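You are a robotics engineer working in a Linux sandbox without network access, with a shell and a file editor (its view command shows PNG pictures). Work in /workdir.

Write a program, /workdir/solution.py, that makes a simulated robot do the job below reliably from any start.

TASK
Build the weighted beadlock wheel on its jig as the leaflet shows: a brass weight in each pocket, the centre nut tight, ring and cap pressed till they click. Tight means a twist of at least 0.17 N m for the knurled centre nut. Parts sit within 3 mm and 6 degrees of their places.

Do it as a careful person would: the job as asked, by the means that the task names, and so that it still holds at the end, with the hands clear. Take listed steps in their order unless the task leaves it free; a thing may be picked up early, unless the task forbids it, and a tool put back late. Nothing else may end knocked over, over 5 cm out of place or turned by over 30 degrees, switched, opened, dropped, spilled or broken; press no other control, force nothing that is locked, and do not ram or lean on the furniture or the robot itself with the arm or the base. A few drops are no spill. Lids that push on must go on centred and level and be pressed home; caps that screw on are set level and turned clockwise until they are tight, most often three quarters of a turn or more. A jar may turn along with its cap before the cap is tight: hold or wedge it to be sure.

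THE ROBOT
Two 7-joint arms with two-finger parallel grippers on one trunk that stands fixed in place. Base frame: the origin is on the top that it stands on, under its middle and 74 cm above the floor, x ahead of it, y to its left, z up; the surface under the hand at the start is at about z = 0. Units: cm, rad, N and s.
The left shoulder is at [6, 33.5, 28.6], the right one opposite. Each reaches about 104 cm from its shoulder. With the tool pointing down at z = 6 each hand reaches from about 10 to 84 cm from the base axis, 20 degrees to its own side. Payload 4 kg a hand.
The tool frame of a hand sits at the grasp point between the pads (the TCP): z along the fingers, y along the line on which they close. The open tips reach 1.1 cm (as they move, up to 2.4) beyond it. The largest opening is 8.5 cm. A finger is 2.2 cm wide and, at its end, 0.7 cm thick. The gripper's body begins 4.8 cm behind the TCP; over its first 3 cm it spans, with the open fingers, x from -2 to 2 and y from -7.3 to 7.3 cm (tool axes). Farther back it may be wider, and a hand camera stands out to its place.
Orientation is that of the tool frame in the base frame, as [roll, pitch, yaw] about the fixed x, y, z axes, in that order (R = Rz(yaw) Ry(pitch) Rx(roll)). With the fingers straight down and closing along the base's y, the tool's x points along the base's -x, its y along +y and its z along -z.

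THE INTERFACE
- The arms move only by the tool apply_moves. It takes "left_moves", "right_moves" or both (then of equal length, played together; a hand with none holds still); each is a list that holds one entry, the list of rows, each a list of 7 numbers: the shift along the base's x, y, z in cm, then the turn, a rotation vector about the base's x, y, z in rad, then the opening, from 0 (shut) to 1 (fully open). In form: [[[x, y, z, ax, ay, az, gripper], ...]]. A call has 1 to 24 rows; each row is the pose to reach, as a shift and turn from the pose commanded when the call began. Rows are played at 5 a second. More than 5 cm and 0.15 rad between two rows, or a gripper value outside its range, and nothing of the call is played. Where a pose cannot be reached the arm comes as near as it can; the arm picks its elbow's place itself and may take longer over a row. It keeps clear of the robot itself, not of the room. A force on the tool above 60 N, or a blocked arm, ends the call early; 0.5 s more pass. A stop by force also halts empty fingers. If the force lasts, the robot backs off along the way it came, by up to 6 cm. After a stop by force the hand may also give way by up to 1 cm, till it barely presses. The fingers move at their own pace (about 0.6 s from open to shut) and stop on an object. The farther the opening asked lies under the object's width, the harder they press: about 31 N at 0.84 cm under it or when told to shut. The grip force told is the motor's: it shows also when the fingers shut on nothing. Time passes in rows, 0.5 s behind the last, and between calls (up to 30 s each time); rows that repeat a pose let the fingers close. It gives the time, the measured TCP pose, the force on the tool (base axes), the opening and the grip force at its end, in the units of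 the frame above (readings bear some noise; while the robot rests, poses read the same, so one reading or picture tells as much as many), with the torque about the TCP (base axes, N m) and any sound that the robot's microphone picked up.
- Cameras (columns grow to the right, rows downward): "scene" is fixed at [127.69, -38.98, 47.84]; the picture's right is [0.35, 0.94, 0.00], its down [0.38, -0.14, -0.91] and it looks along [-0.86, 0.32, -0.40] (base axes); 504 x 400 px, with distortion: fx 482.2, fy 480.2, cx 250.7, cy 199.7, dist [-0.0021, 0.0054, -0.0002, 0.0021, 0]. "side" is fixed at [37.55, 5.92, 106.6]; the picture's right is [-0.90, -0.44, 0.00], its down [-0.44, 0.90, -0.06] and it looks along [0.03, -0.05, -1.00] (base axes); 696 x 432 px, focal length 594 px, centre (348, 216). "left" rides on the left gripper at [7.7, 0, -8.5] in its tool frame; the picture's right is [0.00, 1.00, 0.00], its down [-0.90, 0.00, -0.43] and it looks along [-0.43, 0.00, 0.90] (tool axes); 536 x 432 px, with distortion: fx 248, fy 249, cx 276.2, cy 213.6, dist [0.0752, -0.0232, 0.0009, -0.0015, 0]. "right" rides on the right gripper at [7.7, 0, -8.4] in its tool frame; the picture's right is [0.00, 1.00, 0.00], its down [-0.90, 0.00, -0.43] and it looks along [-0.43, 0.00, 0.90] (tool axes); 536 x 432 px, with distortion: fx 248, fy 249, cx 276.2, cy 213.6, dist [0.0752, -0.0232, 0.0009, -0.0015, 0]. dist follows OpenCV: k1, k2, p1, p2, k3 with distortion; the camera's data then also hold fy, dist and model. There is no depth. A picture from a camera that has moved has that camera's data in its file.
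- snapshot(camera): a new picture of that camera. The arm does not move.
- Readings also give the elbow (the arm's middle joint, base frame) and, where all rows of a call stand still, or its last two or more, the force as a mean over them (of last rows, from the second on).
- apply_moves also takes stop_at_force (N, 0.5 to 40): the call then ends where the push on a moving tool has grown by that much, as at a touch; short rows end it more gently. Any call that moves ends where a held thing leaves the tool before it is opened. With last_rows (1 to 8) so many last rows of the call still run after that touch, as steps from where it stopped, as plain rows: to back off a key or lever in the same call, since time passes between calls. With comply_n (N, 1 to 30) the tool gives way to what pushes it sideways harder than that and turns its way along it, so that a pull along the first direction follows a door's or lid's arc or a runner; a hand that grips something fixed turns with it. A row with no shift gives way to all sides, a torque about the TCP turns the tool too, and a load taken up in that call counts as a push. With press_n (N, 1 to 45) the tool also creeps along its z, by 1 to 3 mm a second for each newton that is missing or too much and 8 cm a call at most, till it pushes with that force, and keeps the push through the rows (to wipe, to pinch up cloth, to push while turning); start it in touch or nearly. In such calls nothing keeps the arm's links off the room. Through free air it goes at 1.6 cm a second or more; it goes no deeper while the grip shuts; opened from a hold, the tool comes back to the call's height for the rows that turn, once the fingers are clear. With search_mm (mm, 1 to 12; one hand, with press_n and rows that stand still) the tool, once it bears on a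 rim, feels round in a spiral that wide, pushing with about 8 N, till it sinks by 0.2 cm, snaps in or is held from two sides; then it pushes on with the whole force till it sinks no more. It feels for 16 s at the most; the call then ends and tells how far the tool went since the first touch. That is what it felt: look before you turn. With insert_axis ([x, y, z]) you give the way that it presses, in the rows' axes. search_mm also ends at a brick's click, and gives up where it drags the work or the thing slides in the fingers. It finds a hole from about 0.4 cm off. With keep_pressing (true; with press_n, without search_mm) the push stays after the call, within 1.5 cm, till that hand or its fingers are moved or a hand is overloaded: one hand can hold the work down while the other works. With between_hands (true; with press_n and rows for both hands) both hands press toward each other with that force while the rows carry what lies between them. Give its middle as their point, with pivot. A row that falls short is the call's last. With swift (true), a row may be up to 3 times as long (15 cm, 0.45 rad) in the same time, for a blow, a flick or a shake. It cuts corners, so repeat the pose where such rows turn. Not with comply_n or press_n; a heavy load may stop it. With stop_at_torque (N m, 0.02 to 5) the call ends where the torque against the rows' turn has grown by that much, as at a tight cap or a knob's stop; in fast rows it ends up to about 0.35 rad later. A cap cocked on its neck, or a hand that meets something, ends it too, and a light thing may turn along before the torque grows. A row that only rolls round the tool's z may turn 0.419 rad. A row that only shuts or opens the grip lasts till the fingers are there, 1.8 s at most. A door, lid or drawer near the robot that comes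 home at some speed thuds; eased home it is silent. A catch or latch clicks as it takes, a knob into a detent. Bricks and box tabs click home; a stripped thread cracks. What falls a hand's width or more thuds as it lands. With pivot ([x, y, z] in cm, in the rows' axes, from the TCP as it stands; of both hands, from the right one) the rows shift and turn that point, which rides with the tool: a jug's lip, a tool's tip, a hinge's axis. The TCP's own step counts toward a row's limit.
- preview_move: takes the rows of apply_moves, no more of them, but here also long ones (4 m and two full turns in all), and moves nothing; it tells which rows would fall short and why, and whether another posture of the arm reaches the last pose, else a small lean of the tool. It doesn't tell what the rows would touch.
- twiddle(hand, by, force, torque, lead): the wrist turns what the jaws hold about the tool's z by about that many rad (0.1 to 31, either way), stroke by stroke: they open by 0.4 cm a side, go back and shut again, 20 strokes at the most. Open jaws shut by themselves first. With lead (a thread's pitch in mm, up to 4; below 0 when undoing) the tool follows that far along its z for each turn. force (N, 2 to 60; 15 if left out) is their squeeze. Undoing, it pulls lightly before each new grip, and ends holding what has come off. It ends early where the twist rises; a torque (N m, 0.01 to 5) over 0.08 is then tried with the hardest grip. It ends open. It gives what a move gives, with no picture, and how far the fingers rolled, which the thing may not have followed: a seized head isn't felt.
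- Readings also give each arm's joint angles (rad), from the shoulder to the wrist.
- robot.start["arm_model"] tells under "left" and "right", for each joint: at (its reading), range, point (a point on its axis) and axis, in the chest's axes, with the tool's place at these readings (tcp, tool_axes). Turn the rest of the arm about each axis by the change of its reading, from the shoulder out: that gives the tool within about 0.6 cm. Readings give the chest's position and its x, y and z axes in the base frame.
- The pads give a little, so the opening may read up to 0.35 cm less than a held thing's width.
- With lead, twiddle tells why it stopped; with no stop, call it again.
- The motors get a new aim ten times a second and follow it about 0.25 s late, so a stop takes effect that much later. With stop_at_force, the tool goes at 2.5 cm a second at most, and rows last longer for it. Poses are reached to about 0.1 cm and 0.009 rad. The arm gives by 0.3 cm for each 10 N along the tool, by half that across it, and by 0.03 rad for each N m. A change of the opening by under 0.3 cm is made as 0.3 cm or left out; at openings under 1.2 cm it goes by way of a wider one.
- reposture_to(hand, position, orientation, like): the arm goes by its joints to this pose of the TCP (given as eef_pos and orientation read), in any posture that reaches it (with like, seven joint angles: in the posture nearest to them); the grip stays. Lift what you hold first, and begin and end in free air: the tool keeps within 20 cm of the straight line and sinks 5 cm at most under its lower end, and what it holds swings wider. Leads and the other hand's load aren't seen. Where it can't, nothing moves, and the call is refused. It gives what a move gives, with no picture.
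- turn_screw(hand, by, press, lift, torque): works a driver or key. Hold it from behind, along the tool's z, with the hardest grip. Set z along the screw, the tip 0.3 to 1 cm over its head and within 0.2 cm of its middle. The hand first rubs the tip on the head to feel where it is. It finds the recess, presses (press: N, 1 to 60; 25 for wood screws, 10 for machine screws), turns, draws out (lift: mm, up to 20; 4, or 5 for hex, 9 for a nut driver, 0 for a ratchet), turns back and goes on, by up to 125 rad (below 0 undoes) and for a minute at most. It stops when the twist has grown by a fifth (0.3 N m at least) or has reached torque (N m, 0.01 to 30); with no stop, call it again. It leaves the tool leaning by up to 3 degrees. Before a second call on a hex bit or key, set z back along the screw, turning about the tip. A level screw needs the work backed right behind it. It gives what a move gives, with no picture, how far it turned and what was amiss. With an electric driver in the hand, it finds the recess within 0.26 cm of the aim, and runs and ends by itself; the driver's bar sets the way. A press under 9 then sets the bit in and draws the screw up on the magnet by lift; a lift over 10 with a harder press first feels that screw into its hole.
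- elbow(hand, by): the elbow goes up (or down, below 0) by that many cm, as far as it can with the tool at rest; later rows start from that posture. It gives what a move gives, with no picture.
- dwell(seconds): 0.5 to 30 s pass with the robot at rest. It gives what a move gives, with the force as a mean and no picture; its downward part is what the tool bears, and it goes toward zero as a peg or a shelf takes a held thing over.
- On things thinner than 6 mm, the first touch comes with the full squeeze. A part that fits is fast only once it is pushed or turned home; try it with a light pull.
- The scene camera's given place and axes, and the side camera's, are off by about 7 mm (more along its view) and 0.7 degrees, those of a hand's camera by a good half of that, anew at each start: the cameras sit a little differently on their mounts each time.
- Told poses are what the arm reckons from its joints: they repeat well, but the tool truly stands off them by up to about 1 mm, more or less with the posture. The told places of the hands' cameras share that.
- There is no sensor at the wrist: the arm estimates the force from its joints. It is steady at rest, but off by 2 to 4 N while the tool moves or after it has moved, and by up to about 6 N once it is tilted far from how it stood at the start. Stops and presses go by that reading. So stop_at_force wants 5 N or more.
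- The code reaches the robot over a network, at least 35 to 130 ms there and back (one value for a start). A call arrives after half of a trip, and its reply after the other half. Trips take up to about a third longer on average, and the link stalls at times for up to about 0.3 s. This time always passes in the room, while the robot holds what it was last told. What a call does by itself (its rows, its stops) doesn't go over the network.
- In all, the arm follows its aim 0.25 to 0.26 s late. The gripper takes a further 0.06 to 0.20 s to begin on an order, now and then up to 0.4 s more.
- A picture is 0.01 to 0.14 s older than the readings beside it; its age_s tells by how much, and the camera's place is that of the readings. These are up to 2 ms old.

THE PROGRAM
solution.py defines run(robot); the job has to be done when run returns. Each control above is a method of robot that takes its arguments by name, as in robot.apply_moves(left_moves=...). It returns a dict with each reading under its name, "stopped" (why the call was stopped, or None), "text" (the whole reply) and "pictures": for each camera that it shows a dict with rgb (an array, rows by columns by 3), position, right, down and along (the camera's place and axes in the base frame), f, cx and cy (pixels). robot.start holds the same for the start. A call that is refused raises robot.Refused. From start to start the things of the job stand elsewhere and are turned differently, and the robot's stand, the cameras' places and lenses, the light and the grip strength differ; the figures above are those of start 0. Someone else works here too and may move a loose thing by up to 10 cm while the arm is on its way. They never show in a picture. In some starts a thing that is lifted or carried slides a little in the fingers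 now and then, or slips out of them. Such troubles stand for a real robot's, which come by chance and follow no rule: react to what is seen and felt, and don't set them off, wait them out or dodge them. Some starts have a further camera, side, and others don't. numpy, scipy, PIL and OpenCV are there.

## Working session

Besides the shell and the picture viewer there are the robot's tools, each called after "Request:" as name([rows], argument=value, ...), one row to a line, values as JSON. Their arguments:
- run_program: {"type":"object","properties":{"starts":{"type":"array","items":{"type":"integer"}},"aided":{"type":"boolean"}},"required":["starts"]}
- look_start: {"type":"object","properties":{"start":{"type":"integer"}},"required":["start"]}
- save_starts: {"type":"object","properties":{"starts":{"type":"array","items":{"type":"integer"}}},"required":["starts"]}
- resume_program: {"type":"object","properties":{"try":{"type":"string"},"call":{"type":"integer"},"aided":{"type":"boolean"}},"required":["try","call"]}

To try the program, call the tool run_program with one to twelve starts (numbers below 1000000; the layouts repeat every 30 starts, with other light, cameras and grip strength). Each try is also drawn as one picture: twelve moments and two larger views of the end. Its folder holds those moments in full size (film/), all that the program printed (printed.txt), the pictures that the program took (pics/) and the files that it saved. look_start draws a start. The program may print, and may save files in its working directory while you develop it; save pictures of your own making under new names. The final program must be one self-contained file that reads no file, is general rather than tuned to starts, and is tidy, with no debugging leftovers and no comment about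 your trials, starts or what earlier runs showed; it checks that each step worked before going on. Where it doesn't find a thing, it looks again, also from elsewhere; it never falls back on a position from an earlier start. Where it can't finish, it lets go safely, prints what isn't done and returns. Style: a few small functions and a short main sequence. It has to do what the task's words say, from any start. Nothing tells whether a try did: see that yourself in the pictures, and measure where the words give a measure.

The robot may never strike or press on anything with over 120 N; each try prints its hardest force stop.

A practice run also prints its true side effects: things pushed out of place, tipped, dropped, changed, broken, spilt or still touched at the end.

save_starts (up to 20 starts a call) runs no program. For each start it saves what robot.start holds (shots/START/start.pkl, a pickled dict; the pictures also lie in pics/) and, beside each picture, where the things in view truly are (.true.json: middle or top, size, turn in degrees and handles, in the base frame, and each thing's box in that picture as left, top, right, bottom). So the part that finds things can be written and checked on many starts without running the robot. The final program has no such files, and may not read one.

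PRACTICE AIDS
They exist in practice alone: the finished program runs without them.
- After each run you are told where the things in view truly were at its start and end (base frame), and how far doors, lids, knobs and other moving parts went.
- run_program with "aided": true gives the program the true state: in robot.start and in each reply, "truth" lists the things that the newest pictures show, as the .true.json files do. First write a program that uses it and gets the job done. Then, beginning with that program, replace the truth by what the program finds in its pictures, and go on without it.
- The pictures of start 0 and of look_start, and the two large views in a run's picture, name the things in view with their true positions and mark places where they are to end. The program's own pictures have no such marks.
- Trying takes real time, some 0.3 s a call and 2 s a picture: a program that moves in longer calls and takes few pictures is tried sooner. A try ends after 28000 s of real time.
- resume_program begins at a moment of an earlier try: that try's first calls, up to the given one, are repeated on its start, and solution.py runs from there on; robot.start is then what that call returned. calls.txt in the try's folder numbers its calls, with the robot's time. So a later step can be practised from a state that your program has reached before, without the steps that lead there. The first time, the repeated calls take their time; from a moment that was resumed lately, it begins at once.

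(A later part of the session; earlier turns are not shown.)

```bash
cd /workdir && cat src/f_bench.py src/g_handle.py
```

```text
# ---------------------------------------------------------------- the bench

class Bench:
    """The two arms and what is known of the table."""

    def __init__(self, robot):
        self.arms = [Arm(robot, 'left'), Arm(robot, 'right')]
        self.active, self.refused = self.arms[1], robot.Refused
        self.survey, self.jig, self.scenery = None, None, robot_balls()
        self.loose, self.built = [], []
        self.pockets, self.filled = np.arange(6) * np.pi / 3, np.zeros(6, bool)  # directions, and which hold a weight

    def other(self, arm):
        return self.arms[arm is self.arms[0]]

    def serves_jig(self, arm):
        return 27.5 < apart(arm.shoulder, self.jig) < 66

    def wanted(self, name):
        return ORDER.count(name) - sum(thing.name == name for thing in self.built)

    def missing(self):
        return [name for name in dict.fromkeys(ORDER) if self.wanted(name) > 0]

    def parking(self, arm):
        """Out to the side where the mat goes on; else a wall may be there, and the arm points ahead."""
        return arm.drawn_in(0.7 * arm.side * bool(self.survey and self.survey.shows_mat(arm.station(34, 0.8, 0))))

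    def obstacles(self, arm, but=()):
        idle = self.other(arm)
        place, yaw, _ = self.parking(idle)
        joints = *links(idle, place, tool_axes(yaw))[0], place + 3 * UP
        return np.vstack([self.scenery, balls(link_points(joints), 6)]
                         + [balls_of(thing) for thing in self.loose + self.built if thing not in but])

    def way(self, arm, *goal):
        """Poses that lead to a goal, if need be by stops with the hand upright or drawn in high; None if none do."""
        obstacles, opening = self.obstacles(arm), max(arm.opening, arm.asked)
        stops = [None, (at_height(arm.position, 14), arm.yaw, 0), arm.drawn_in(arm.outward(arm.position)),
                 arm.drawn_in(arm.outward(goal[0])), (at_height(goal[0], 14), goal[1], 0), goal]

        @cache
        def way_to(stop):
            position, yaw, tilt = stops[stop]
            if room(arm, position, tool_axes(yaw, tilt), opening, obstacles, arm.load, slack=1) > 0:
                for before in range(stop):
                    begin = way_to(before) if before else []
                    if begin is not None and (end := clear_route(arm, stops[stop], obstacles, opening, stops[before])):
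                        return begin + end
        return way_to(len(stops) - 1)

    def swing(self, arm, position, yaw, tilt):
        poses = self.way(arm, position, yaw, tilt)
        arm.trail = poses or arm.trail
        if not poses or not arm.play(poses[1:]):
            raise Failed(f'the {arm.hand} arm found no way to {position.round()}')

    def park(self, arm):
        if np.linalg.norm(arm.position - self.parking(arm)[0]) > 2:
            arm.asked = 4.0
            self.swing(arm, *self.parking(arm))

    def travel(self, arm, position, yaw, tilt=0.0):
        self.park(self.other(arm))
        self.active = arm
        self.swing(arm, position, yaw, tilt)

    def overview(self, shift=0.0):
        """Views from high up, farther out only where the nearer ones show the mat."""
        views = []
        for arm in self.active, self.other(self.active):
            for radius, swing, turns in STATIONS:
                place = arm.station(radius, swing, 33)
                if len(turns) == 3 or Survey(views, heights=[0]).shows_mat(place):
                    for turn in turns:
                        self.travel(arm, place, arm.outward(place) + turn + shift)
                        views.append(arm.look())
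        return views

    def take_stock(self, views):
        self.survey = Survey(views)
        if self.jig is None:
            self.jig = self.survey.candidates('jig', 1, [])[0].position
            self.built = [Thing('jig', self.jig)]
        self.scenery = np.vstack([robot_balls(), scenery_balls(self.survey, self.jig)])
        self.loose = []
        for name in 'tyre', 'hub', 'disc', 'ring', 'cap', 'plate', 'inner rim', 'outer rim', 'nut', 'weight':
            self.loose += self.survey.candidates(name, self.wanted(name), self.loose + self.built)

    def calibrate(self, arm):
        obstacles, views = self.obstacles(arm), []
        for turn in (-2.2, -0.75, 0.75, 2.2):
            yaw = arm.outward(self.jig) + turn
            for back, aside, z in ((0, 0, 11), (6, 5 * np.sign(turn), 15)):
                places = [self.jig + tool_axes(yaw) @ [-back, -aside, -z - more] + away * heading(yaw - turn)
                          for more in (0, 3, 6, 10) for away in (0, 3, 6, 9)]
                for place in [p for p in places if room(arm, p, tool_axes(yaw), arm.opening, obstacles) > 1.5][:1]:
                    self.travel(arm, place, yaw)
                    views.append(arm.look())
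        arm.mount, arm.jig, error = calibrate(arm, views, self.jig)
        if error > 0.5:
            raise Failed('the jig was not found')

    def prepare(self):
        """Surveys the table and calibrates both hand cameras on the jig."""
        for arm in sorted(self.arms, key=lambda arm: -arm.side * arm.position[1]):
            arm.asked = 4.0
            arm.unfold()
            arm.play(arm.route(self.parking(arm), height=33))
        views = self.overview()
        self.take_stock(views)
        for arm in self.active, self.other(self.active):
            self.calibrate(arm)
        self.jig = self.built[0].position = self.active.jig
        self.take_stock([view.correct(view.arm.mount) for view in views])

    def viewpoint(self, thing, arms, turn):
        """A free pose from which a thing shows well, the wrist turned about as asked."""
        options = [(6 * abs(tilt) + 0.3 * distance + 2 * abs(t - turn) + self.bother(arm, thing),
                    arm, arm.outward(thing.position) + t, tilt, distance)
                   for arm in arms for t in np.arange(-2.4, 2.5, 0.3) for tilt in (0, -0.25, 0.25, -0.5, 0.5)
                   for distance in (6, 10, 14, 19, 25)]
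        obstacles = {arm: self.obstacles(arm) for arm in arms}
        for wanted, (_, arm, yaw, tilt, distance) in product((True, False), sorted(options, key=lambda o: o[0])):
            axes = tool_axes(yaw, tilt)
            place = at_height(thing.middle, 3) - axes @ [1, 0, distance]
            if sees(place, axes, thing, obstacles[arm]) == wanted and room(arm, place, axes, 4, obstacles[arm]) > 1.5:
                if self.way(arm, place, yaw, tilt):
                    return arm, place, yaw, tilt
        raise Failed(f'the {thing.name} is out of reach')

    def bother(self, arm, thing):
        """A cost for changing arms and for reaching over to the other arm's side."""
        return 0.5 * (arm is not self.active) + 0.1 * max(-arm.side * thing.position[1] - 12, 0)

    def close_views(self, thing):
        arm, views = self.viewpoint(thing, self.arms, 0)[0], []
        for turn in (-1.2, 1.2) if wrap(arm.yaw - arm.outward(arm.position)) < 0 else (1.2, -1.2):
            arm.asked = 4.0
            self.travel(*self.viewpoint(thing, [arm], turn))
            views.append(arm.look())
        return views

    def inspect(self, guess):
        """Looks closely at a likely place, and corrects what is known of it and of its neighbours."""
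        views = self.close_views(guess)
        thing = recognise(guess, views, self.jig)
        self.loose.remove(guess)
        for i, other in enumerate(self.loose):
            if other.name == thing.name != guess.name:
                self.loose[i] = Thing(guess.name, other.position)
            elif apart(other.position, guess.position) < 6 + other.part.radius:
                better = recognise(other, views, self.jig)
                self.loose[i] = better if better.quality > FOUND and better.name == other.name else other
        if thing.quality < FOUND:
            return None
        self.loose.append(thing)
        if thing.name == 'disc' and not self.weights_on(thing):
            weight = sweep(Thing('weight', thing.position + 0.7 * UP), views, FLAT, (2.4, 2.4))
            weight = refine(weight, views, FLAT)
            self.loose += [weight] * bool(weight.quality > 0.3)
        return thing

    def weights_on(self, thing, margin=0.0):
        return [other for other in self.loose
                if other.name == 'weight' and apart(other.middle, thing.position) < thing.part.radius + margin]

    def awkwardness(self, thing):
        """Things by the mast and things on their sides are left till there is more room."""
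        return 9 * max(16 - apart(thing.position, [0, 0]), 0) + 99 * (not thing.upright) + self.bother(self.active, thing) \
            - self.active.side * thing.position[1]

    def find(self, name):
        """A part's exact pose; where it is not at its likely places, the table is surveyed again."""
        spare = []
        for shift in (0.3, -0.3, 0.15, None):
            while (guesses := [thing for thing in self.loose if thing.name == name]) or spare:
                if not guesses:
                    self.loose.append(spare.pop(0))
                elif (thing := self.inspect(min(guesses, key=self.awkwardness))) and thing.name == name:
                    return thing
            if shift:
                self.take_stock(self.overview(shift))
                spare = self.survey.candidates(name, 2, self.loose + self.built)
        raise Stuck(f'the {name} was not found')

# ---------------------------------------------------------------- picking up and putting down

def corner(tilt, x):
    """How far the lower corner of a leaning finger lies under the point x of its tip."""
    return 1.1 * abs(np.sin(tilt)) - x * np.sin(tilt)


def setting(name, upright_tilt):
    """The hand's tilt for setting a part down, and how many quarter turns it then lacks to be upright."""
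    least, most = TOPPLING.get(name, (0, -0.7, 0.7))[1:]
    for quarters in 0, 1, -1, 2:
        tilt = wrap(upright_tilt + quarters * np.pi / 2)
        if abs(np.clip(tilt, least, most) - tilt) < (0.24 if name == 'weight' else 0.03):
            return np.clip(tilt, least, most), abs(quarters)
    raise Failed(f'the {name} cannot be set down')


@dataclass
class Grasp:
    arm: Arm
    yaw: float
    tilt: float
    offset: float  # of the part from the pads' middle
    side: int      # on which side of the fingers a part lies that is gripped by its wall
    gap: float     # by which the fingers open wider than the part

    @property
    def axes(self):
        return tool_axes(self.yaw, self.tilt)

    def is_plain(self, bench, thing):
        """Whether the thing can go to the jig in this grip."""
        return thing.upright and not self.tilt and not self.offset and bench.serves_jig(self.arm)

    def upright_tilt(self, thing):
        """The tilt at which the hand would hold the thing upright."""
        return self.tilt - np.arctan2(thing.axis @ heading(self.yaw), thing.axis[2])

    def position(self, thing):
        """Where the TCP goes so that the pads cover the thing and their lower corners stay clear."""
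        part = thing.part
        if thing.upright:
            x, depth = self.offset + 0.7 * np.clip(self.tilt / 0.5, -1, 1), 0
            point = thing.position + UP * max(part.tip, part.floor + corner(self.tilt, x))
        else:
            hold, xs = TOPPLING[thing.name][0], np.linspace(-0.7, 0.7, 29)
            point = thing.position + thing.axis * hold
            tilt, quarters = setting(thing.name, self.upright_tilt(thing))
            heights = point[2] - 0.1, (hold - part.floor, part.radius - 0.1, part.height - hold - 0.1)[quarters]
            depths = np.min([(z - corner(t, xs)) / np.cos(t) for t, z in zip((self.tilt, tilt), heights)], 0)
            x, depth = xs[depths.argmax()], min(depths.max(), 0.6)
        return point - self.axes @ [x, self.side * part.wall, tip_reach(part.width) - depth]

    def hover(self, thing):
        return backed_off(self.position(thing), self.axes, 4)

    def room(self, thing, obstacles):
        """The least gap with the fingers open, shut and on their way in."""
        place, width, least = self.position(thing), thing.part.width, 3
        for position, opening in (place, width + self.gap), (place, width), (self.hover(thing), width + self.gap):
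            if least > 0:
                least = min(least, room(self.arm, position, self.axes, opening, obstacles))
        return least


def grasps(bench, thing):
    """All grasps of a thing with their costs: plain ones are cheapest, since the part then goes straight in."""
    direction = np.arctan2(thing.axis[1], thing.axis[0])
    for arm in bench.arms:
        turns = np.arange(-23, 24) * 0.13
        if abs(thing.axis[2]) < 0.5:
            poses = [(direction + np.pi * back, tilt, 10 * (not tilt) + abs(tilt))
                     for back, tilt in ((0, 0), (1, 0), (0, 0.62), (1, -0.95), *[(1, -0.75)] * (thing.name == 'weight'))]
        elif thing.upright:
            poses = [(arm.outward(thing.position) + turn, tilt, 0.4 * abs(turn) + 10 * abs(tilt) + 4 * bool(tilt))
                     for turn in turns for tilt in (0, -0.2, 0.2, -0.35, 0.35, -0.5, 0.5, 0.62)]
        else:
            poses = [(arm.outward(thing.position) + turn, tilt, 0.4 * abs(turn) + 10 * (abs(tilt) < 0.6))
                     for turn in turns for tilt in (-0.95, 0.62, 0, -0.35, 0.35)]
        offsets = (0, -0.55, 0.55) if thing.name == 'weight' and thing.upright else (0,)
        base = bench.bother(arm, thing) + 4 * (not bench.serves_jig(arm))
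        for (yaw, tilt, cost), offset, side in product(poses, offsets, (1, -1) if thing.part.wall else (1,)):
            if not (offset and tilt):
                yield base + cost + 7 * abs(offset), arm, yaw, tilt, offset, side


def clear_grasps(bench, thing, dearest=np.inf, without=()):
    """The grasps that leave room, the best first; one that leaves little counts as dearer."""
    obstacles = {arm: bench.obstacles(arm, but=[thing, *without]) for arm in bench.arms}
    queue = [(cost + 2 * (1.1 - gap), i, gap, False, option) for i, (cost, *option) in enumerate(grasps(bench, thing))
             for gap in (1.1, 0.6)]
    heapify(queue)
    while queue and queue[0][0] < dearest:
        cost, i, gap, checked, option = heappop(queue)
        grasp = Grasp(*option, gap)
        if checked:
            yield grasp
        elif (free := grasp.room(thing, obstacles[grasp.arm])) > 0.05:
            blind = not sees(grasp.hover(thing), grasp.axes, thing, obstacles[grasp.arm])
            heappush(queue, (cost + 2 * blind + 2 * max(1 - free, 0) + 20 * max(0.35 - free, 0), i, gap, True, option))


def plan_grasp(bench, thing):
    return next((grasp for grasp in islice(clear_grasps(bench, thing), 40)
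                 if bench.way(grasp.arm, grasp.hover(thing), grasp.yaw, grasp.tilt)), None)


def last_look(bench, arm, thing):
    """The thing's place as the hand that hovers over it sees it."""
    if not sees(arm.position, arm.axes, thing, bench.obstacles(arm)):
        return thing
    views = [arm.look()]
    seen = refine(sweep(thing, views, FLAT, (0.25, 0.25)), views, FLAT)
    if seen.quality < 0.6 * thing.quality:
        raise Failed(f'the {thing.name} has moved')
    return seen


def pick(bench, thing, grasp):
    arm, axes, part = grasp.arm, grasp.axes, thing.part
    arm.asked = part.width + grasp.gap
    bench.travel(arm, grasp.hover(thing), grasp.yaw, grasp.tilt)
    seen = last_look(bench, arm, thing)
    place = grasp.position(seen)
    arm.line(backed_off(place, axes, 2), axes)
    if not arm.feel(place, axes, 0.4) and np.linalg.norm(arm.position - place) > 0.2:
        arm.back_off(5)
        raise Failed(f'the fingers met something beside the {thing.name}')
    arm.settle(place, axes)
    arm.open_to(0)
    if abs(arm.opening - part.width + 0.05) > 0.3:
        arm.let_go()
        arm.back_off(5)
        raise Failed(f'the fingers missed the {thing.name}')
    arm.take_in(seen)
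    arm.load.position[1] = grasp.side * part.wall
    arm.sighted = sighting(arm)
    bench.loose.remove(thing)
    arm.back_off(4 if grasp.tilt else 6.5)


def sighting(arm):
    """How well the load shows at each of SLIDES across the fingers."""
    return ndimage.gaussian_filter1d(match(arm.held, [arm.look()], SLIDES[:, None] * arm.axes[:, 0]), 1)


def check_load(arm):
    """Makes sure that the load still sits in the fingers as it did when they took it."""
    scores, first = sighting(arm), SLIDES[np.argmax(arm.sighted * (abs(SLIDES) < 0.21))]
    if scores[abs(SLIDES - first) < 0.11].max() < 0.86 * scores.max():
        raise Failed(f'the {arm.load.name} has slid in the fingers')


def upright_tilt(arm):
    return np.arctan2(-arm.load.axis[0], -arm.load.axis[2])


def free_spots(bench, radius):
    """Places on the bare mat that an arm which serves the jig reaches from above, the nearest first."""
    spots = GRID[::8, ::8][clearing(bench.survey.mat & bench.survey.table)[::8, ::8] > radius + 2.5]
    spots = spots[apart(spots, bench.jig) > radius + 9]
    for thing in bench.loose:
        spots = spots[apart(spots, thing.middle) > radius + max(thing.part.radius, thing.part.height / 2) + 3]
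    reach = [apart(spots, arm.shoulder) for arm in bench.arms if bench.serves_jig(arm)]
    spots = spots[np.any([(r > 28 + radius) & (r < 66) for r in reach], 0) & (spots[:, 0] > 15)]
    return spots[np.argsort(apart(spots, bench.active.position) + apart(spots, bench.jig))]


def plan_put_down(bench, arm):
    """A free place and a pose of the hand that sets the load down there, as nearly upright as may be."""
    load, obstacles = arm.load, bench.obstacles(arm)
    tilt, quarters = setting(load.name, upright_tilt(arm))
    for spot, turn in product(free_spots(bench, load.part.radius), sorted(np.arange(-2.4, 2.5, 0.4), key=abs)):
        yaw = arm.outward(spot) + turn
        axes = tool_axes(yaw, tilt)
        thing = Thing(load.name, spot, axes @ load.axis)
        thing.position = spot - UP * balls_of(thing)[:, 2].min()
        place = thing.position - axes @ load.position
        if all(room(arm, place + z * UP, axes, arm.opening + 1, obstacles) > 1.5 for z in (0, 5)):
            thing = thing if quarters else Thing(load.name, spot)
            if any(clear_grasps(bench, thing, 9 if quarters else 3.5)) and bench.way(arm, place + 5 * UP, yaw, tilt):
                return thing, place, yaw, tilt
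    raise Failed(f'there is no free place for the {load.name}')


def put_down(bench, arm):
    thing, place, yaw, tilt = plan_put_down(bench, arm)
    bench.travel(arm, place + 5 * UP, yaw, tilt)
    arm.line(place + 1.2 * UP, tool_axes(yaw, tilt))
    arm.feel(place - 0.6 * UP, tool_axes(yaw, tilt), 0.15)
    arm.let_go()
    bench.loose.append(thing)
    arm.line(place + 5 * UP, step=2)


def fetch(bench, name):
    """Takes a part upright in a plain grip; one that allows no such grip is first moved to a free place."""
    for _ in range(8):
        thing = bench.find(name)
        grasp = None if name == 'disc' and bench.weights_on(thing) else plan_grasp(bench, thing)
        if grasp is None:
            make_room(bench, thing)
            continue
        pick(bench, thing, grasp)
        if grasp.is_plain(bench, thing):
            return grasp.arm
        put_down(bench, grasp.arm)
    raise Failed(f'the {name} could not be brought into a good grip')


def make_room(bench, thing):
    """Moves a loose thing away that keeps the fingers from another."""
    near = [other for other in bench.loose if other is not thing and apart(other.position, thing.position) < 16]
    near.sort(key=lambda other: apart(other.position, thing.position) - other.part.radius)
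    if not (any(clear_grasps(bench, thing, without=near)) and any(move_aside(bench, other) for other in near)):
        raise Failed(f'the {thing.name} cannot be gripped where it is')


def move_aside(bench, guess):
    """Tells whether the place is clear now."""
    thing = bench.inspect(guess) if guess in bench.loose else None
    grasp = thing and plan_grasp(bench, thing)
    if grasp:
        pick(bench, thing, grasp)
        put_down(bench, grasp.arm)
    return bool(grasp or not thing)
```

```bash
cd /workdir && cat src/h_build.py; cat dev_hook.py
```

```text
# ---------------------------------------------------------------- building

def probes():
    """Aims round a point, the nearest first."""
    rings = [radius * heading(np.arange(count) * 2 * np.pi / count * stride)
             for radius, count, stride in ((0, 2, 1), (0.12, 7, 3), (0.23, 11, 4), (0.34, 13, 5))]
    return np.vstack(rings)


def bring_over(bench, arm, target, yaws):
    """Carries the load upright to stand just over a point; gives the tool's axes there."""
    obstacles, tilt = bench.obstacles(arm), upright_tilt(arm)
    hover = at_height(target, max(target[2] + 1.5, SHAFT_TOP + 0.8 - arm.load.part.tip))

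    def pose(point, yaw):
        return point - tool_axes(yaw, tilt) @ arm.load.position, tool_axes(yaw, tilt)
    yaw = max(yaws, key=lambda yaw: min(room(arm, *pose(hover, yaw), arm.opening + 1, obstacles), 0.3))
    bench.travel(arm, pose(hover, yaw)[0], yaw, tilt)
    check_load(arm)
    if any(arm.feel(*pose(target + 0.4 * UP, yaw), 0.4) for _ in range(3)):
        arm.settle(*pose(target, yaw))
        return tool_axes(yaw, tilt)
    raise Failed(f'something was in the way of the {arm.load.name}')


def lower(arm, target, axes, slack=0.15):
    """Lowers the load to a point; where it is held up, it taps round for the opening."""
    for i, probe in enumerate(probes()):
        place = target + probe - axes @ arm.load.position
        if i:
            arm.line(at_height(place, arm.position[2] + 0.3), axes)
        arm.feel(place - 0.1 * UP, axes, 0.2)
        if arm.over(target) < slack:
            return
    raise Failed(f'the {arm.load.name} did not go down to its seat')


def release(bench, arm, gap=0.9):
    bench.built.append(arm.held)
    arm.let_go(gap)
    arm.rise_to(15)


def round_yaws(arm):
    return arm.outward(arm.jig) + np.array([0, 0.8, -0.8, 1.6, -1.6])


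def set_on(bench, arm):
    """Threads the load over the shaft and down to its seat."""
    axes = bring_over(bench, arm, at_height(arm.jig, SHAFT_TOP + 0.45), round_yaws(arm))
    lower(arm, at_height(arm.jig, arm.load.part.seat), axes)


def fit_plain(bench, arm):
    set_on(bench, arm)
    release(bench, arm)


def fit_hub(bench, arm):
    """Turns the hub on the socket under a light push till its hex foot drops in."""
    seat = at_height(arm.jig, arm.load.part.seat)
    axes = bring_over(bench, arm, seat + 1.3 * UP, round_yaws(arm))
    for i, probe in enumerate(probes()[1:9]):
        arm.settle(seat + probe + 1.2 * UP - axes @ arm.load.position, axes)
        arm.feel(seat + probe + 0.3 * UP - axes @ arm.load.position, axes, 0.1)
        if arm.over(seat) > 0.5:
            turns = Rotation.from_rotvec(np.linspace(0.05, 1.2, 24)[:, None] * UP * (-1) ** i).as_matrix() @ axes
            arm.play([(at_height(seat + probe - turned @ arm.load.position, arm.position[2]), turned)
                      for turned in turns], press_n=10, stop_at_torque=0.3)
            axes = tool_axes(arm.yaw, upright_tilt(arm))
        if 0.15 < arm.over(seat) < 0.6:
            arm.press(10)
        if arm.over(seat) < 0.25:
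            return release(bench, arm)
    raise Failed('the hub did not go into its socket')


def pocket(arm, angle, z):
    return at_height(arm.jig, z) + 1.55 * heading(angle)


def look_down(bench, arm, z=13):
    """A view from straight over the jig."""
    obstacles = bench.obstacles(arm)
    for yaw in sorted(arm.outward(arm.jig) + np.arange(-2.4, 2.5, 0.2), key=lambda yaw: abs(wrap(yaw - arm.yaw))):
        place = at_height(arm.jig, z) - 7.7 * heading(yaw)
        if room(arm, place, tool_axes(yaw), arm.opening, obstacles) > 1.5:
            bench.travel(arm, place, yaw)
            return arm.look()
    raise Failed('the jig cannot be seen from above')


def read_pockets(bench, arm):
    """Finds how the inner rim is turned and which of its pockets hold a weight."""
    view = look_down(bench, arm)
    edge, _ = circle(0.55, 0, 0.1)
    angles = bench.pockets + np.linspace(-np.pi / 6, np.pi / 6, 121)[:, None]
    strengths = []
    for z in (5.8, 6.6):
        centres = pocket(arm, angles, z)[:, :, None]
        pixels = view.project(centres + edge)
        normals = pixels - view.project(centres)
        strength = contrast(view, pixels, normals / np.linalg.norm(normals, axis=-1, keepdims=True))
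        strengths.append((strength / (strength + 3 * EDGE)).mean(-1))
    bench.pockets = angles[ndimage.gaussian_filter1d(np.max(strengths, 0).mean(1), 2).argmax()]
    tops = view.project(pocket(arm, bench.pockets, 6.6)[:, None] + 0.7 * edge)
    brass, glare = (view.sample(view.colours[colour], tops).mean(1) for colour in ('brass', 'glare'))
    bench.filled = brass + glare * bench.filled > 0.3
    bench.built = [thing for thing in bench.built if thing.name != 'weight']
    bench.built += [Thing('weight', pocket(arm, angle, 4.4)) for angle in bench.pockets[bench.filled]]


def fit_inner_rim(bench, arm):
    fit_plain(bench, arm)
    read_pockets(bench, arm)


def fit_weight(bench, arm):
    """Sets a weight part way into an empty pocket, the fingers to either side of the shaft, and lets it drop."""
    index = bench.filled.argmin()
    angle = bench.pockets[index]
    axes = bring_over(bench, arm, pocket(arm, angle, 6.25), [angle, angle + np.pi])
    lower(arm, pocket(arm, angle, 5.35), axes, slack=0.22)
    release(bench, arm, 0.6)
    bench.filled[index] = True
    read_pockets(bench, arm)
    if not bench.filled[index]:
        raise Dropped('a weight did not stay in its pocket')


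def fit_ring(bench, arm):
    """Lays the ring on and presses it home with the fingertips."""
    clicks = arm.clicks
    fit_plain(bench, arm)
    arm.open_to(4.5)
    for turn, force in ((0, 22), (1.5, 28), (-0.8, 35), (0.7, 42)):
        axes = tool_axes(arm.outward(arm.jig) + turn)
        arm.line(at_height(arm.jig, 12.4), axes)
        arm.feel(at_height(arm.jig, 10.9), axes, 0.15)
        arm.press(force, rows=10)
        arm.rise_to(14)
        if arm.clicks > clicks:
            return
    bench.built.pop()
    raise Stuck('the ring did not click')


def fit_nut(bench, arm):
    """Runs the nut down its thread, then tightens it twice over."""
    set_on(bench, arm)
    nut, lowest, arm.load, tight = arm.held, arm.position[2] - 0.75, None, 0
    for _ in range(9):
        arm.reading = arm.robot.twiddle(hand=arm.hand, by=12.5, lead=1.25, force=15, torque=0.25 + 0.04 * tight)
        tight, gone = tight + arm.told('rose to the torque'), arm.told('nothing')
        arm.open_to(3.6)
        if gone or tight == 2:
            break
        arm.line(at_height(arm.jig, max(arm.position[2], lowest)), tool_axes(arm.yaw))
    arm.rise_to(15)
    if not tight:
        raise Dropped('the nut fell off the shaft') if gone else Stuck('the nut did not come tight')
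    bench.built.append(nut)


def fit_cap(bench, arm):
    seat, clicks = at_height(arm.jig, arm.load.part.seat), arm.clicks
    axes = bring_over(bench, arm, seat + 0.8 * UP, round_yaws(arm))
    for i, probe in enumerate(probes()[1:9]):
        place = seat + probe - axes @ arm.load.position
        arm.settle(place + 0.7 * UP, axes)
        arm.feel(place - 0.3 * UP, axes, 0.15)
        arm.press(min(16 + 4 * i, 32))
        if arm.clicks > clicks:
            return release(bench, arm)
    raise Failed('the cap did not click')


FITTING = {'hub': fit_hub, 'inner rim': fit_inner_rim, 'weight': fit_weight,
           'ring': fit_ring, 'nut': fit_nut, 'cap': fit_cap}


def clear_jig(bench):
    while weights := bench.weights_on(bench.built[0], margin=0.3):
        if not move_aside(bench, weights[0]):
            make_room(bench, bench.loose[-1])


def build(bench, name):
    if bench.wanted(name):
        FITTING.get(name, fit_plain)(bench, fetch(bench, name))


def recover(bench, trouble):
    """After a step that failed: puts down what a hand holds, and looks for what fell."""
    arm = bench.active
    if arm.load:
        arm.rise_to(arm.position[2] + SHAFT_TOP + 1 - arm.held.position[2])
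        put_down(bench, arm)
    if not bench.way(arm, *bench.parking(arm)):
        arm.retrace()
    if isinstance(trouble, Dropped):
        arm.rise_to(15)
        bench.take_stock(bench.overview())


def persist(bench, step, *arguments):
    trouble = None
    for _ in range(7):
        try:
            if trouble:
                print(f'Trying again, as {trouble}.')
                recover(bench, trouble)
            return step(bench, *arguments)
        except Failed as failure:
            trouble = failure
    raise Stuck(trouble)


def withdraw(bench):
    """Empties the hands and takes them clear of the work."""
    for arm in bench.active, bench.other(bench.active):
        with suppress(Failed, bench.refused):
            if arm.load:
                recover(bench, None)
        with suppress(Failed, bench.refused):
            if arm.load:
                arm.feel(at_height(arm.position, 2), step=0.4)
                arm.let_go()
            arm.rise_to(15)
            bench.park(arm)


def run(robot):
    bench = Bench(robot)
    try:
        persist(bench, Bench.prepare)
        persist(bench, clear_jig)
        while missing := bench.missing():
            persist(bench, build, missing[0])
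        print('The wheel is built.')
    except (Stuck, robot.Refused) as trouble:
        print(f'Stopped, as {trouble}. Not done: {", ".join(bench.missing())}.')
    withdraw(bench)

import sys,pickle,traceback,time
NM={'hex hub':'hub','brass disc':'disc','inner rim':'inner rim','trail tyre':'tyre','retaining plate':'plate','spoked outer rim':'outer rim','brass weight':'weight','beadlock ring':'ring','knurled centre nut':'nut','hub cap':'cap','leaflet':'leaflet','weight block':'block','ring rest':'rest'}
LOG=[]; TAG=['']; ST=dict(t=0,calls=0,truth=None,bench=None)
_print=print
def print(*a): _print(f"[{ST['t']:.0f}s c{ST['calls']} v{len(LOG)}]",*a)
def _look(self):
    r=self.robot.snapshot(camera=self.hand); p=dict(r['pictures'][self.hand]); v=View(p,self); ST['truth']=r.get('truth')
    LOG.append(dict(tag=TAG[0],hand=self.hand,jpg=cv2.imencode('.png',p['rgb'])[1],pic={k:x for k,x in p.items() if k!='rgb'},pose=v.hand,truth=r.get('truth'),time=ST['t'],load=self.load and (self.load.name,self.load.position.copy(),self.load.axis.copy())))
    return v
Arm.look=_look
STD=('time_s','stops so far','left_','right_','chest','left joints allow','right joints allow')
class Timed:
    def __init__(s,r): s._r=r; s.start=r.start; s.Refused=r.Refused; s.t0=time.time()
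    def __getattr__(s,n):
        f=getattr(s._r,n)
        def g(**k):
            ST['calls']+=1; r=f(**k); ST['t']=r.get('time_s',ST['t'])
            if n!='snapshot':
                h=k.get('hand') or ('left' if 'left_moves' in k else 'right')
                ex=[l.replace('the force on the tool changed by as much as was asked','F').replace('stopped in ','').replace(' (right hand)','').replace(' (left hand)','').replace('tool went since the first touch','went').split('; the commanded pose')[0][:230] for l in r['text'].split('\n') if l and not l.startswith(STD)]
                if ex or 'press_n' in k: print('    ~',n if n!='apply_moves' else '',h[0],{a:b for a,b in k.items() if not a.endswith('moves') and a not in('hand','stop_at_force')} or '',r[h+'_eef_pos'],'F',r[h+'_wrist_force'],ex,r[h+'_joint angles'] if 'reach' in r['text'] else '')
                q=r[h+'_joint angles']
                if q[1]<0.0 or abs(q[0])>1.7: print('    ~ POSTURE',h,q,r[h+'_eef_pos'])
            return r
        return g
def terr(t):
    if not ST['truth'] or t is None: return ''
    c=[x for x in ST['truth'] if NM[x['name']]==t.name]
    if not c: return 'notruth'
    x=min(c,key=lambda x:np.linalg.norm(x['centre']-t.middle)); return f"err{t.middle-x['centre']}"+(f" T{x['tilt']}" if x['tilt'] else '')
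def sh(t): return 'None' if t is None else f"{t.name}{t.position}"+('' if t.axis[2]>.999 else f" ax{t.axis}")+f" q{t.quality:.2f}"
def hook(owner,name,before=None,after=None,tag=None):
    f=owner[name] if isinstance(owner,dict) else getattr(owner,name)
    def g(*a,**k):
        old=TAG[0]
        if tag: TAG[0]=tag(*a)
        if before: print(before(*a))
        try: r=f(*a,**k)
        finally: TAG[0]=old
        if after: print(after(r,*a))
        return r
    if isinstance(owner,dict): owner[name]=g
    else: setattr(owner,name,g)
G=globals()
hook(Bench,'overview',tag=lambda *a:'survey' if not LOG else f'survey{len(LOG)}')
hook(Bench,'take_stock',after=lambda r,b,v:'stock '+' '.join(f"{t.name}{t.position[:2].round()}{t.quality:.2f}" for t in b.loose))
hook(Bench,'calibrate',tag=lambda *a:'cal',after=lambda r,b,a:f"cal {a.hand} {a.mount*[1,1,1,57,57,57]} {a.jig}")
hook(Bench,'inspect',tag=lambda b,g:f'close {g.name} {len(LOG)} {g.position[0]:.2f} {g.position[1]:.2f} {g.position[2]:.2f}',after=lambda r,b,g:f"  inspect {g.name}{g.position[:2]} -> {sh(r)} {terr(r)}")
hook(G,'pick',tag=lambda b,t,g:f'hover {t.name}',after=lambda r,b,t,g:f"  picked {g.arm.hand} rel{wrap(g.yaw-g.arm.outward(t.position)):.1f} tilt{g.tilt} off{g.offset} gap{g.gap} o{g.arm.opening} load {sh(g.arm.load)}")
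hook(G,'sighting',tag=lambda a:f'inhand {a.load.name}',after=lambda r,a:f"  sight {SLIDES[r.argmax()]:.2f} q{r.max():.2f} {terr(a.held)} o{a.opening}")
hook(G,'put_down',after=lambda r,b,a:f"  put down {sh(b.loose[-1])}")
hook(G,'lower',after=lambda r,a,t,*k:f"  lower {a.held.position-t}")
hook(G,'read_pockets',tag=lambda *a:'pockets',after=lambda r,b,a:f"  pockets phase {np.degrees(b.pockets[0]):.1f} filled {b.filled*1} true "+str([x['yaw']%60 for x in ST['truth'] or [] if x['name']=='inner rim']))
_init=Bench.__init__
def _i(s,r): _init(s,r); ST['bench']=s
Bench.__init__=_i
_run=run
def run(robot):
    sys.stdout=open('log.txt','w',buffering=1); np.set_printoptions(precision=2,suppress=True,linewidth=200)
    r=Timed(robot)
    try: _run(r)
    except Exception: print(traceback.format_exc())
    b=ST['bench']; pickle.dump(dict(views=LOG,checks=CHECKS,mount={a.hand:a.mount for a in b.arms},jig={a.hand:a.jig for a in b.arms}),open('views.pkl','wb'))
    if b.survey: S=b.survey; np.savez_compressed('map.npz',mat=S.mat,tall=S.tall,table=S.table,wood=S.wood)
    print('wall',round(time.time()-r.t0),'cpu',round(time.process_time()),'MB',__import__('resource').getrusage(0).ru_maxrss//1024)
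CHECKS={}
def _chk(b,n):
    L=lambda T:[(t.name,t.position.tolist(),t.axis.tolist(),float(t.quality)) for t in T]
    CHECKS[ST['calls']]=dict(loose=L(b.loose),built=L(b.built),pockets=b.pockets.tolist(),filled=b.filled.tolist(),active=b.arms.index(b.active))
    return f'== {n}'
hook(G,'build',before=_chk)
```

```bash
cd /workdir && cat ed.py lg.sh mk_ex.py ex_drop.py; ls; grep -n "== ring" -A40 runs/029_start126/log.txt | cut -c1-220 | head -70
```

```text
def sub(f,a,b,n=1):
    f='src/'+f+'.py' if '.' not in f else f
    s=open(f).read(); assert s.count(a)>=1,(f,a); open(f,'w').write(s.replace(a,b) if n==0 else s.replace(a,b,n))
def between(f,a,b,new):
    f='src/'+f+'.py' if '.' not in f else f
    s=open(f).read(); i=s.index(a); j=s.index(b,i) if b else len(s); open(f,'w').write(s[:i]+new+s[j:])
#!/bin/bash
# lg.sh RUN_start from to
grep -v POSTURE runs/$1/log.txt | cut -c1-${4:-210} | awk -v a=${2:-0} -v b=${3:-99999} '{t=$1; gsub(/[^0-9]/,"",t); if (t+0>=a && t+0<=b) print}'
"""mk_ex.py RUN file: solution.py = src + hook + state of that run + experiment(bench) from file"""
import sys,glob,pickle,base64,os
run,f=sys.argv[1:3]; D=pickle.load(open(run+'/views.pkl','rb'))
S=dict(mount={h:list(map(float,m)) for h,m in D['mount'].items()},jig={h:list(map(float,m)) for h,m in D['jig'].items()})
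s=''.join(open(x).read() for x in sorted(glob.glob('src/*.py')))+open('dev_hook.py').read()
s+=f"\nSTATE={S!r}\nMAPB={base64.b64encode(open(run+'/map.npz','rb').read())!r}\nCHECK={D.get('checks',{}).get(int(sys.argv[3])) if len(sys.argv)>3 else None!r}\n"+'''
def _run(robot):
    import io,base64
    b=Bench(robot); b.survey=Survey.__new__(Survey); M=dict(np.load(io.BytesIO(base64.b64decode(MAPB)))); Survey.wood=property(lambda s,f=Survey.wood.fget:f(s) if hasattr(s,'layers') else M['wood']); b.survey.__dict__.update({k:M[k] for k in('mat','tall','table')})
    for a in b.arms: a.mount=np.array(STATE['mount'][a.hand]); a.jig=np.array(STATE['jig'][a.hand])
    b.jig=b.arms[0].jig; b.built=[Thing('jig',b.jig)]; b.scenery=np.vstack([robot_balls(),scenery_balls(b.survey,b.jig)])
    if CHECK:
        mk=lambda L:[Thing(n,np.array(p),np.array(a),q) for n,p,a,q in L]
        b.loose,b.built,b.pockets,b.filled=mk(CHECK['loose']),mk(CHECK['built']),np.array(CHECK['pockets']),np.array(CHECK['filled']); b.active=b.arms[CHECK['active']]
    experiment(b)
'''+open(f).read()
open('solution.py','w').write(s)
def drop(b,name,z,moving=0):
    arm=fetch(b,name); spot=free_spots(b,4)[0]
    b.travel(arm,at_height(spot,z+2.4),arm.outward(spot),0.15)
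    arm.load=None; arm.asked=min(arm.opening+1.5,8.5)
    arm.line(arm.position+[moving,moving,0],step=2); arm.open_to(arm.asked)
    b.loose.append(Thing('tyre',spot)); print('dropped',name,spot)
def experiment(b):
    for a in b.arms: a.asked=min(a.opening,8.5)
    # nut onto its edge, then flipped
    global setting
    real=setting
    try:
        for name in 'hub','cap','weight': drop(b,name,6)
        thing=b.find('nut'); g=next(g for g in clear_grasps(b,thing) if g.tilt==0.62 and b.way(g.arm,g.hover(thing),g.yaw,g.tilt))
        pick(b,thing,g); arm=g.arm; spot=free_spots(b,4)[0]
        for turn in (0,.5,-.5,1.,-1.,2,-2):
            yaw=arm.outward(spot)+turn
            if b.way(arm,at_height(spot,8),yaw,-.95): break
        b.travel(arm,at_height(spot,8),yaw,-.95); arm.let_go(1.5); print('dropped nut',spot)
        recover(b,Dropped())
        for name in 'hub','nut','cap':
            def step(b):
                arm=fetch(b,name); put_down(b,arm)
            persist(b,step)
        persist(b,build,'hub')
        for w in [t for t in b.loose if t.name=='weight']: b.inspect(w) if w in b.loose else 0
        print('done')
    except Stuck as e: print('stuck',e)
    withdraw(b)
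cam.py
capnut.pkl
cn.py
dev.py
dev_collect.py
dev_hook.py
ed.py
ex1.py
ex2.py
ex3.py
ex4.py
ex5.py
ex6.py
ex7.py
ex7a.py
ex8.py
ex_cap.py
ex_cock.py
ex_drop.py
ex_hub.py
lg.sh
lib0.py
lib1.py
maps
mk_ex.py
mk_maps.py
mount8_left.npy
mount8_right.npy
pics
runs
shots
sim.py
sl.py
solution.py
src
src_021
src_025b
st.py
start0
t.py
t1.py
t_bundle.py
t_cal.py
t_cal2.py
t_col.py
t_det.py
t_fit.py
t_flip.py
t_flip2.py
t_geo.py
t_map.py
t_mast.py
t_off.py
t_ov.py
t_pd.py
t_prof.py
t_recal.py
t_slow.py
t_way.py
tr.py
vis.py
219:[1103s c729 v162] == ring
220-[1119s c735 v164]   inspect ring[ 27.5  -31.25] -> ring[ 27.66 -31.09   2.2 ] q0.54 err[-0.04  0.01 -0.05]
221-[1130s c745 v165] Trying again, as the fingers missed the ring.
222:[1130s c745 v165] == ring
223-[1136s c749 v167]   inspect ring[ 27.66 -31.09] -> None 
224-[1222s c790 v185] stock ring[ 26. -30.]0.54 cap[ 38. -28.]0.87 nut[ 36. -50.]0.82
225-[1240s c796 v187]   inspect ring[ 25.5 -30. ] -> None 
226-[1246s c800 v189]   inspect ring[ 29.75 -31.  ] -> None 
227-[1252s c804 v191]   inspect ring[ 27.5  -34.25] -> None 
228-[1326s c841 v207] stock ring[ 26. -30.]0.49 cap[ 38. -28.]0.87 nut[ 36. -50.]0.82
229-[1341s c846 v209]   inspect ring[ 25.5 -30. ] -> None 
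230-[1346s c850 v211]   inspect ring[ 29.75 -31.25] -> None 
231-[1352s c854 v213]   inspect ring[ 27.25 -34.25] -> None 
232-[1405s c879 v223]     ~ POSTURE left [1.813, 0.232, 1.04, 1.627, -0.202, 1.4, -1.899] [26.57, 1.29, 32.98]
233-[1438s c896 v231] stock ring[ 26. -30.]0.52 cap[ 38. -28.]0.86 nut[ 36. -50.]0.80
234-[1456s c902 v233]   inspect ring[ 25.5 -30. ] -> None 
235-[1462s c906 v235]   inspect ring[ 29.75 -31.25] -> None 
236-[1468s c910 v237]   inspect ring[ 29.   -27.25] -> None 
237-[1468s c910 v237] Stopped, as the ring was not found. Not done: ring, nut, cap.
238-[1475s c912 v237] wall 2044 cpu 68 MB 421
```

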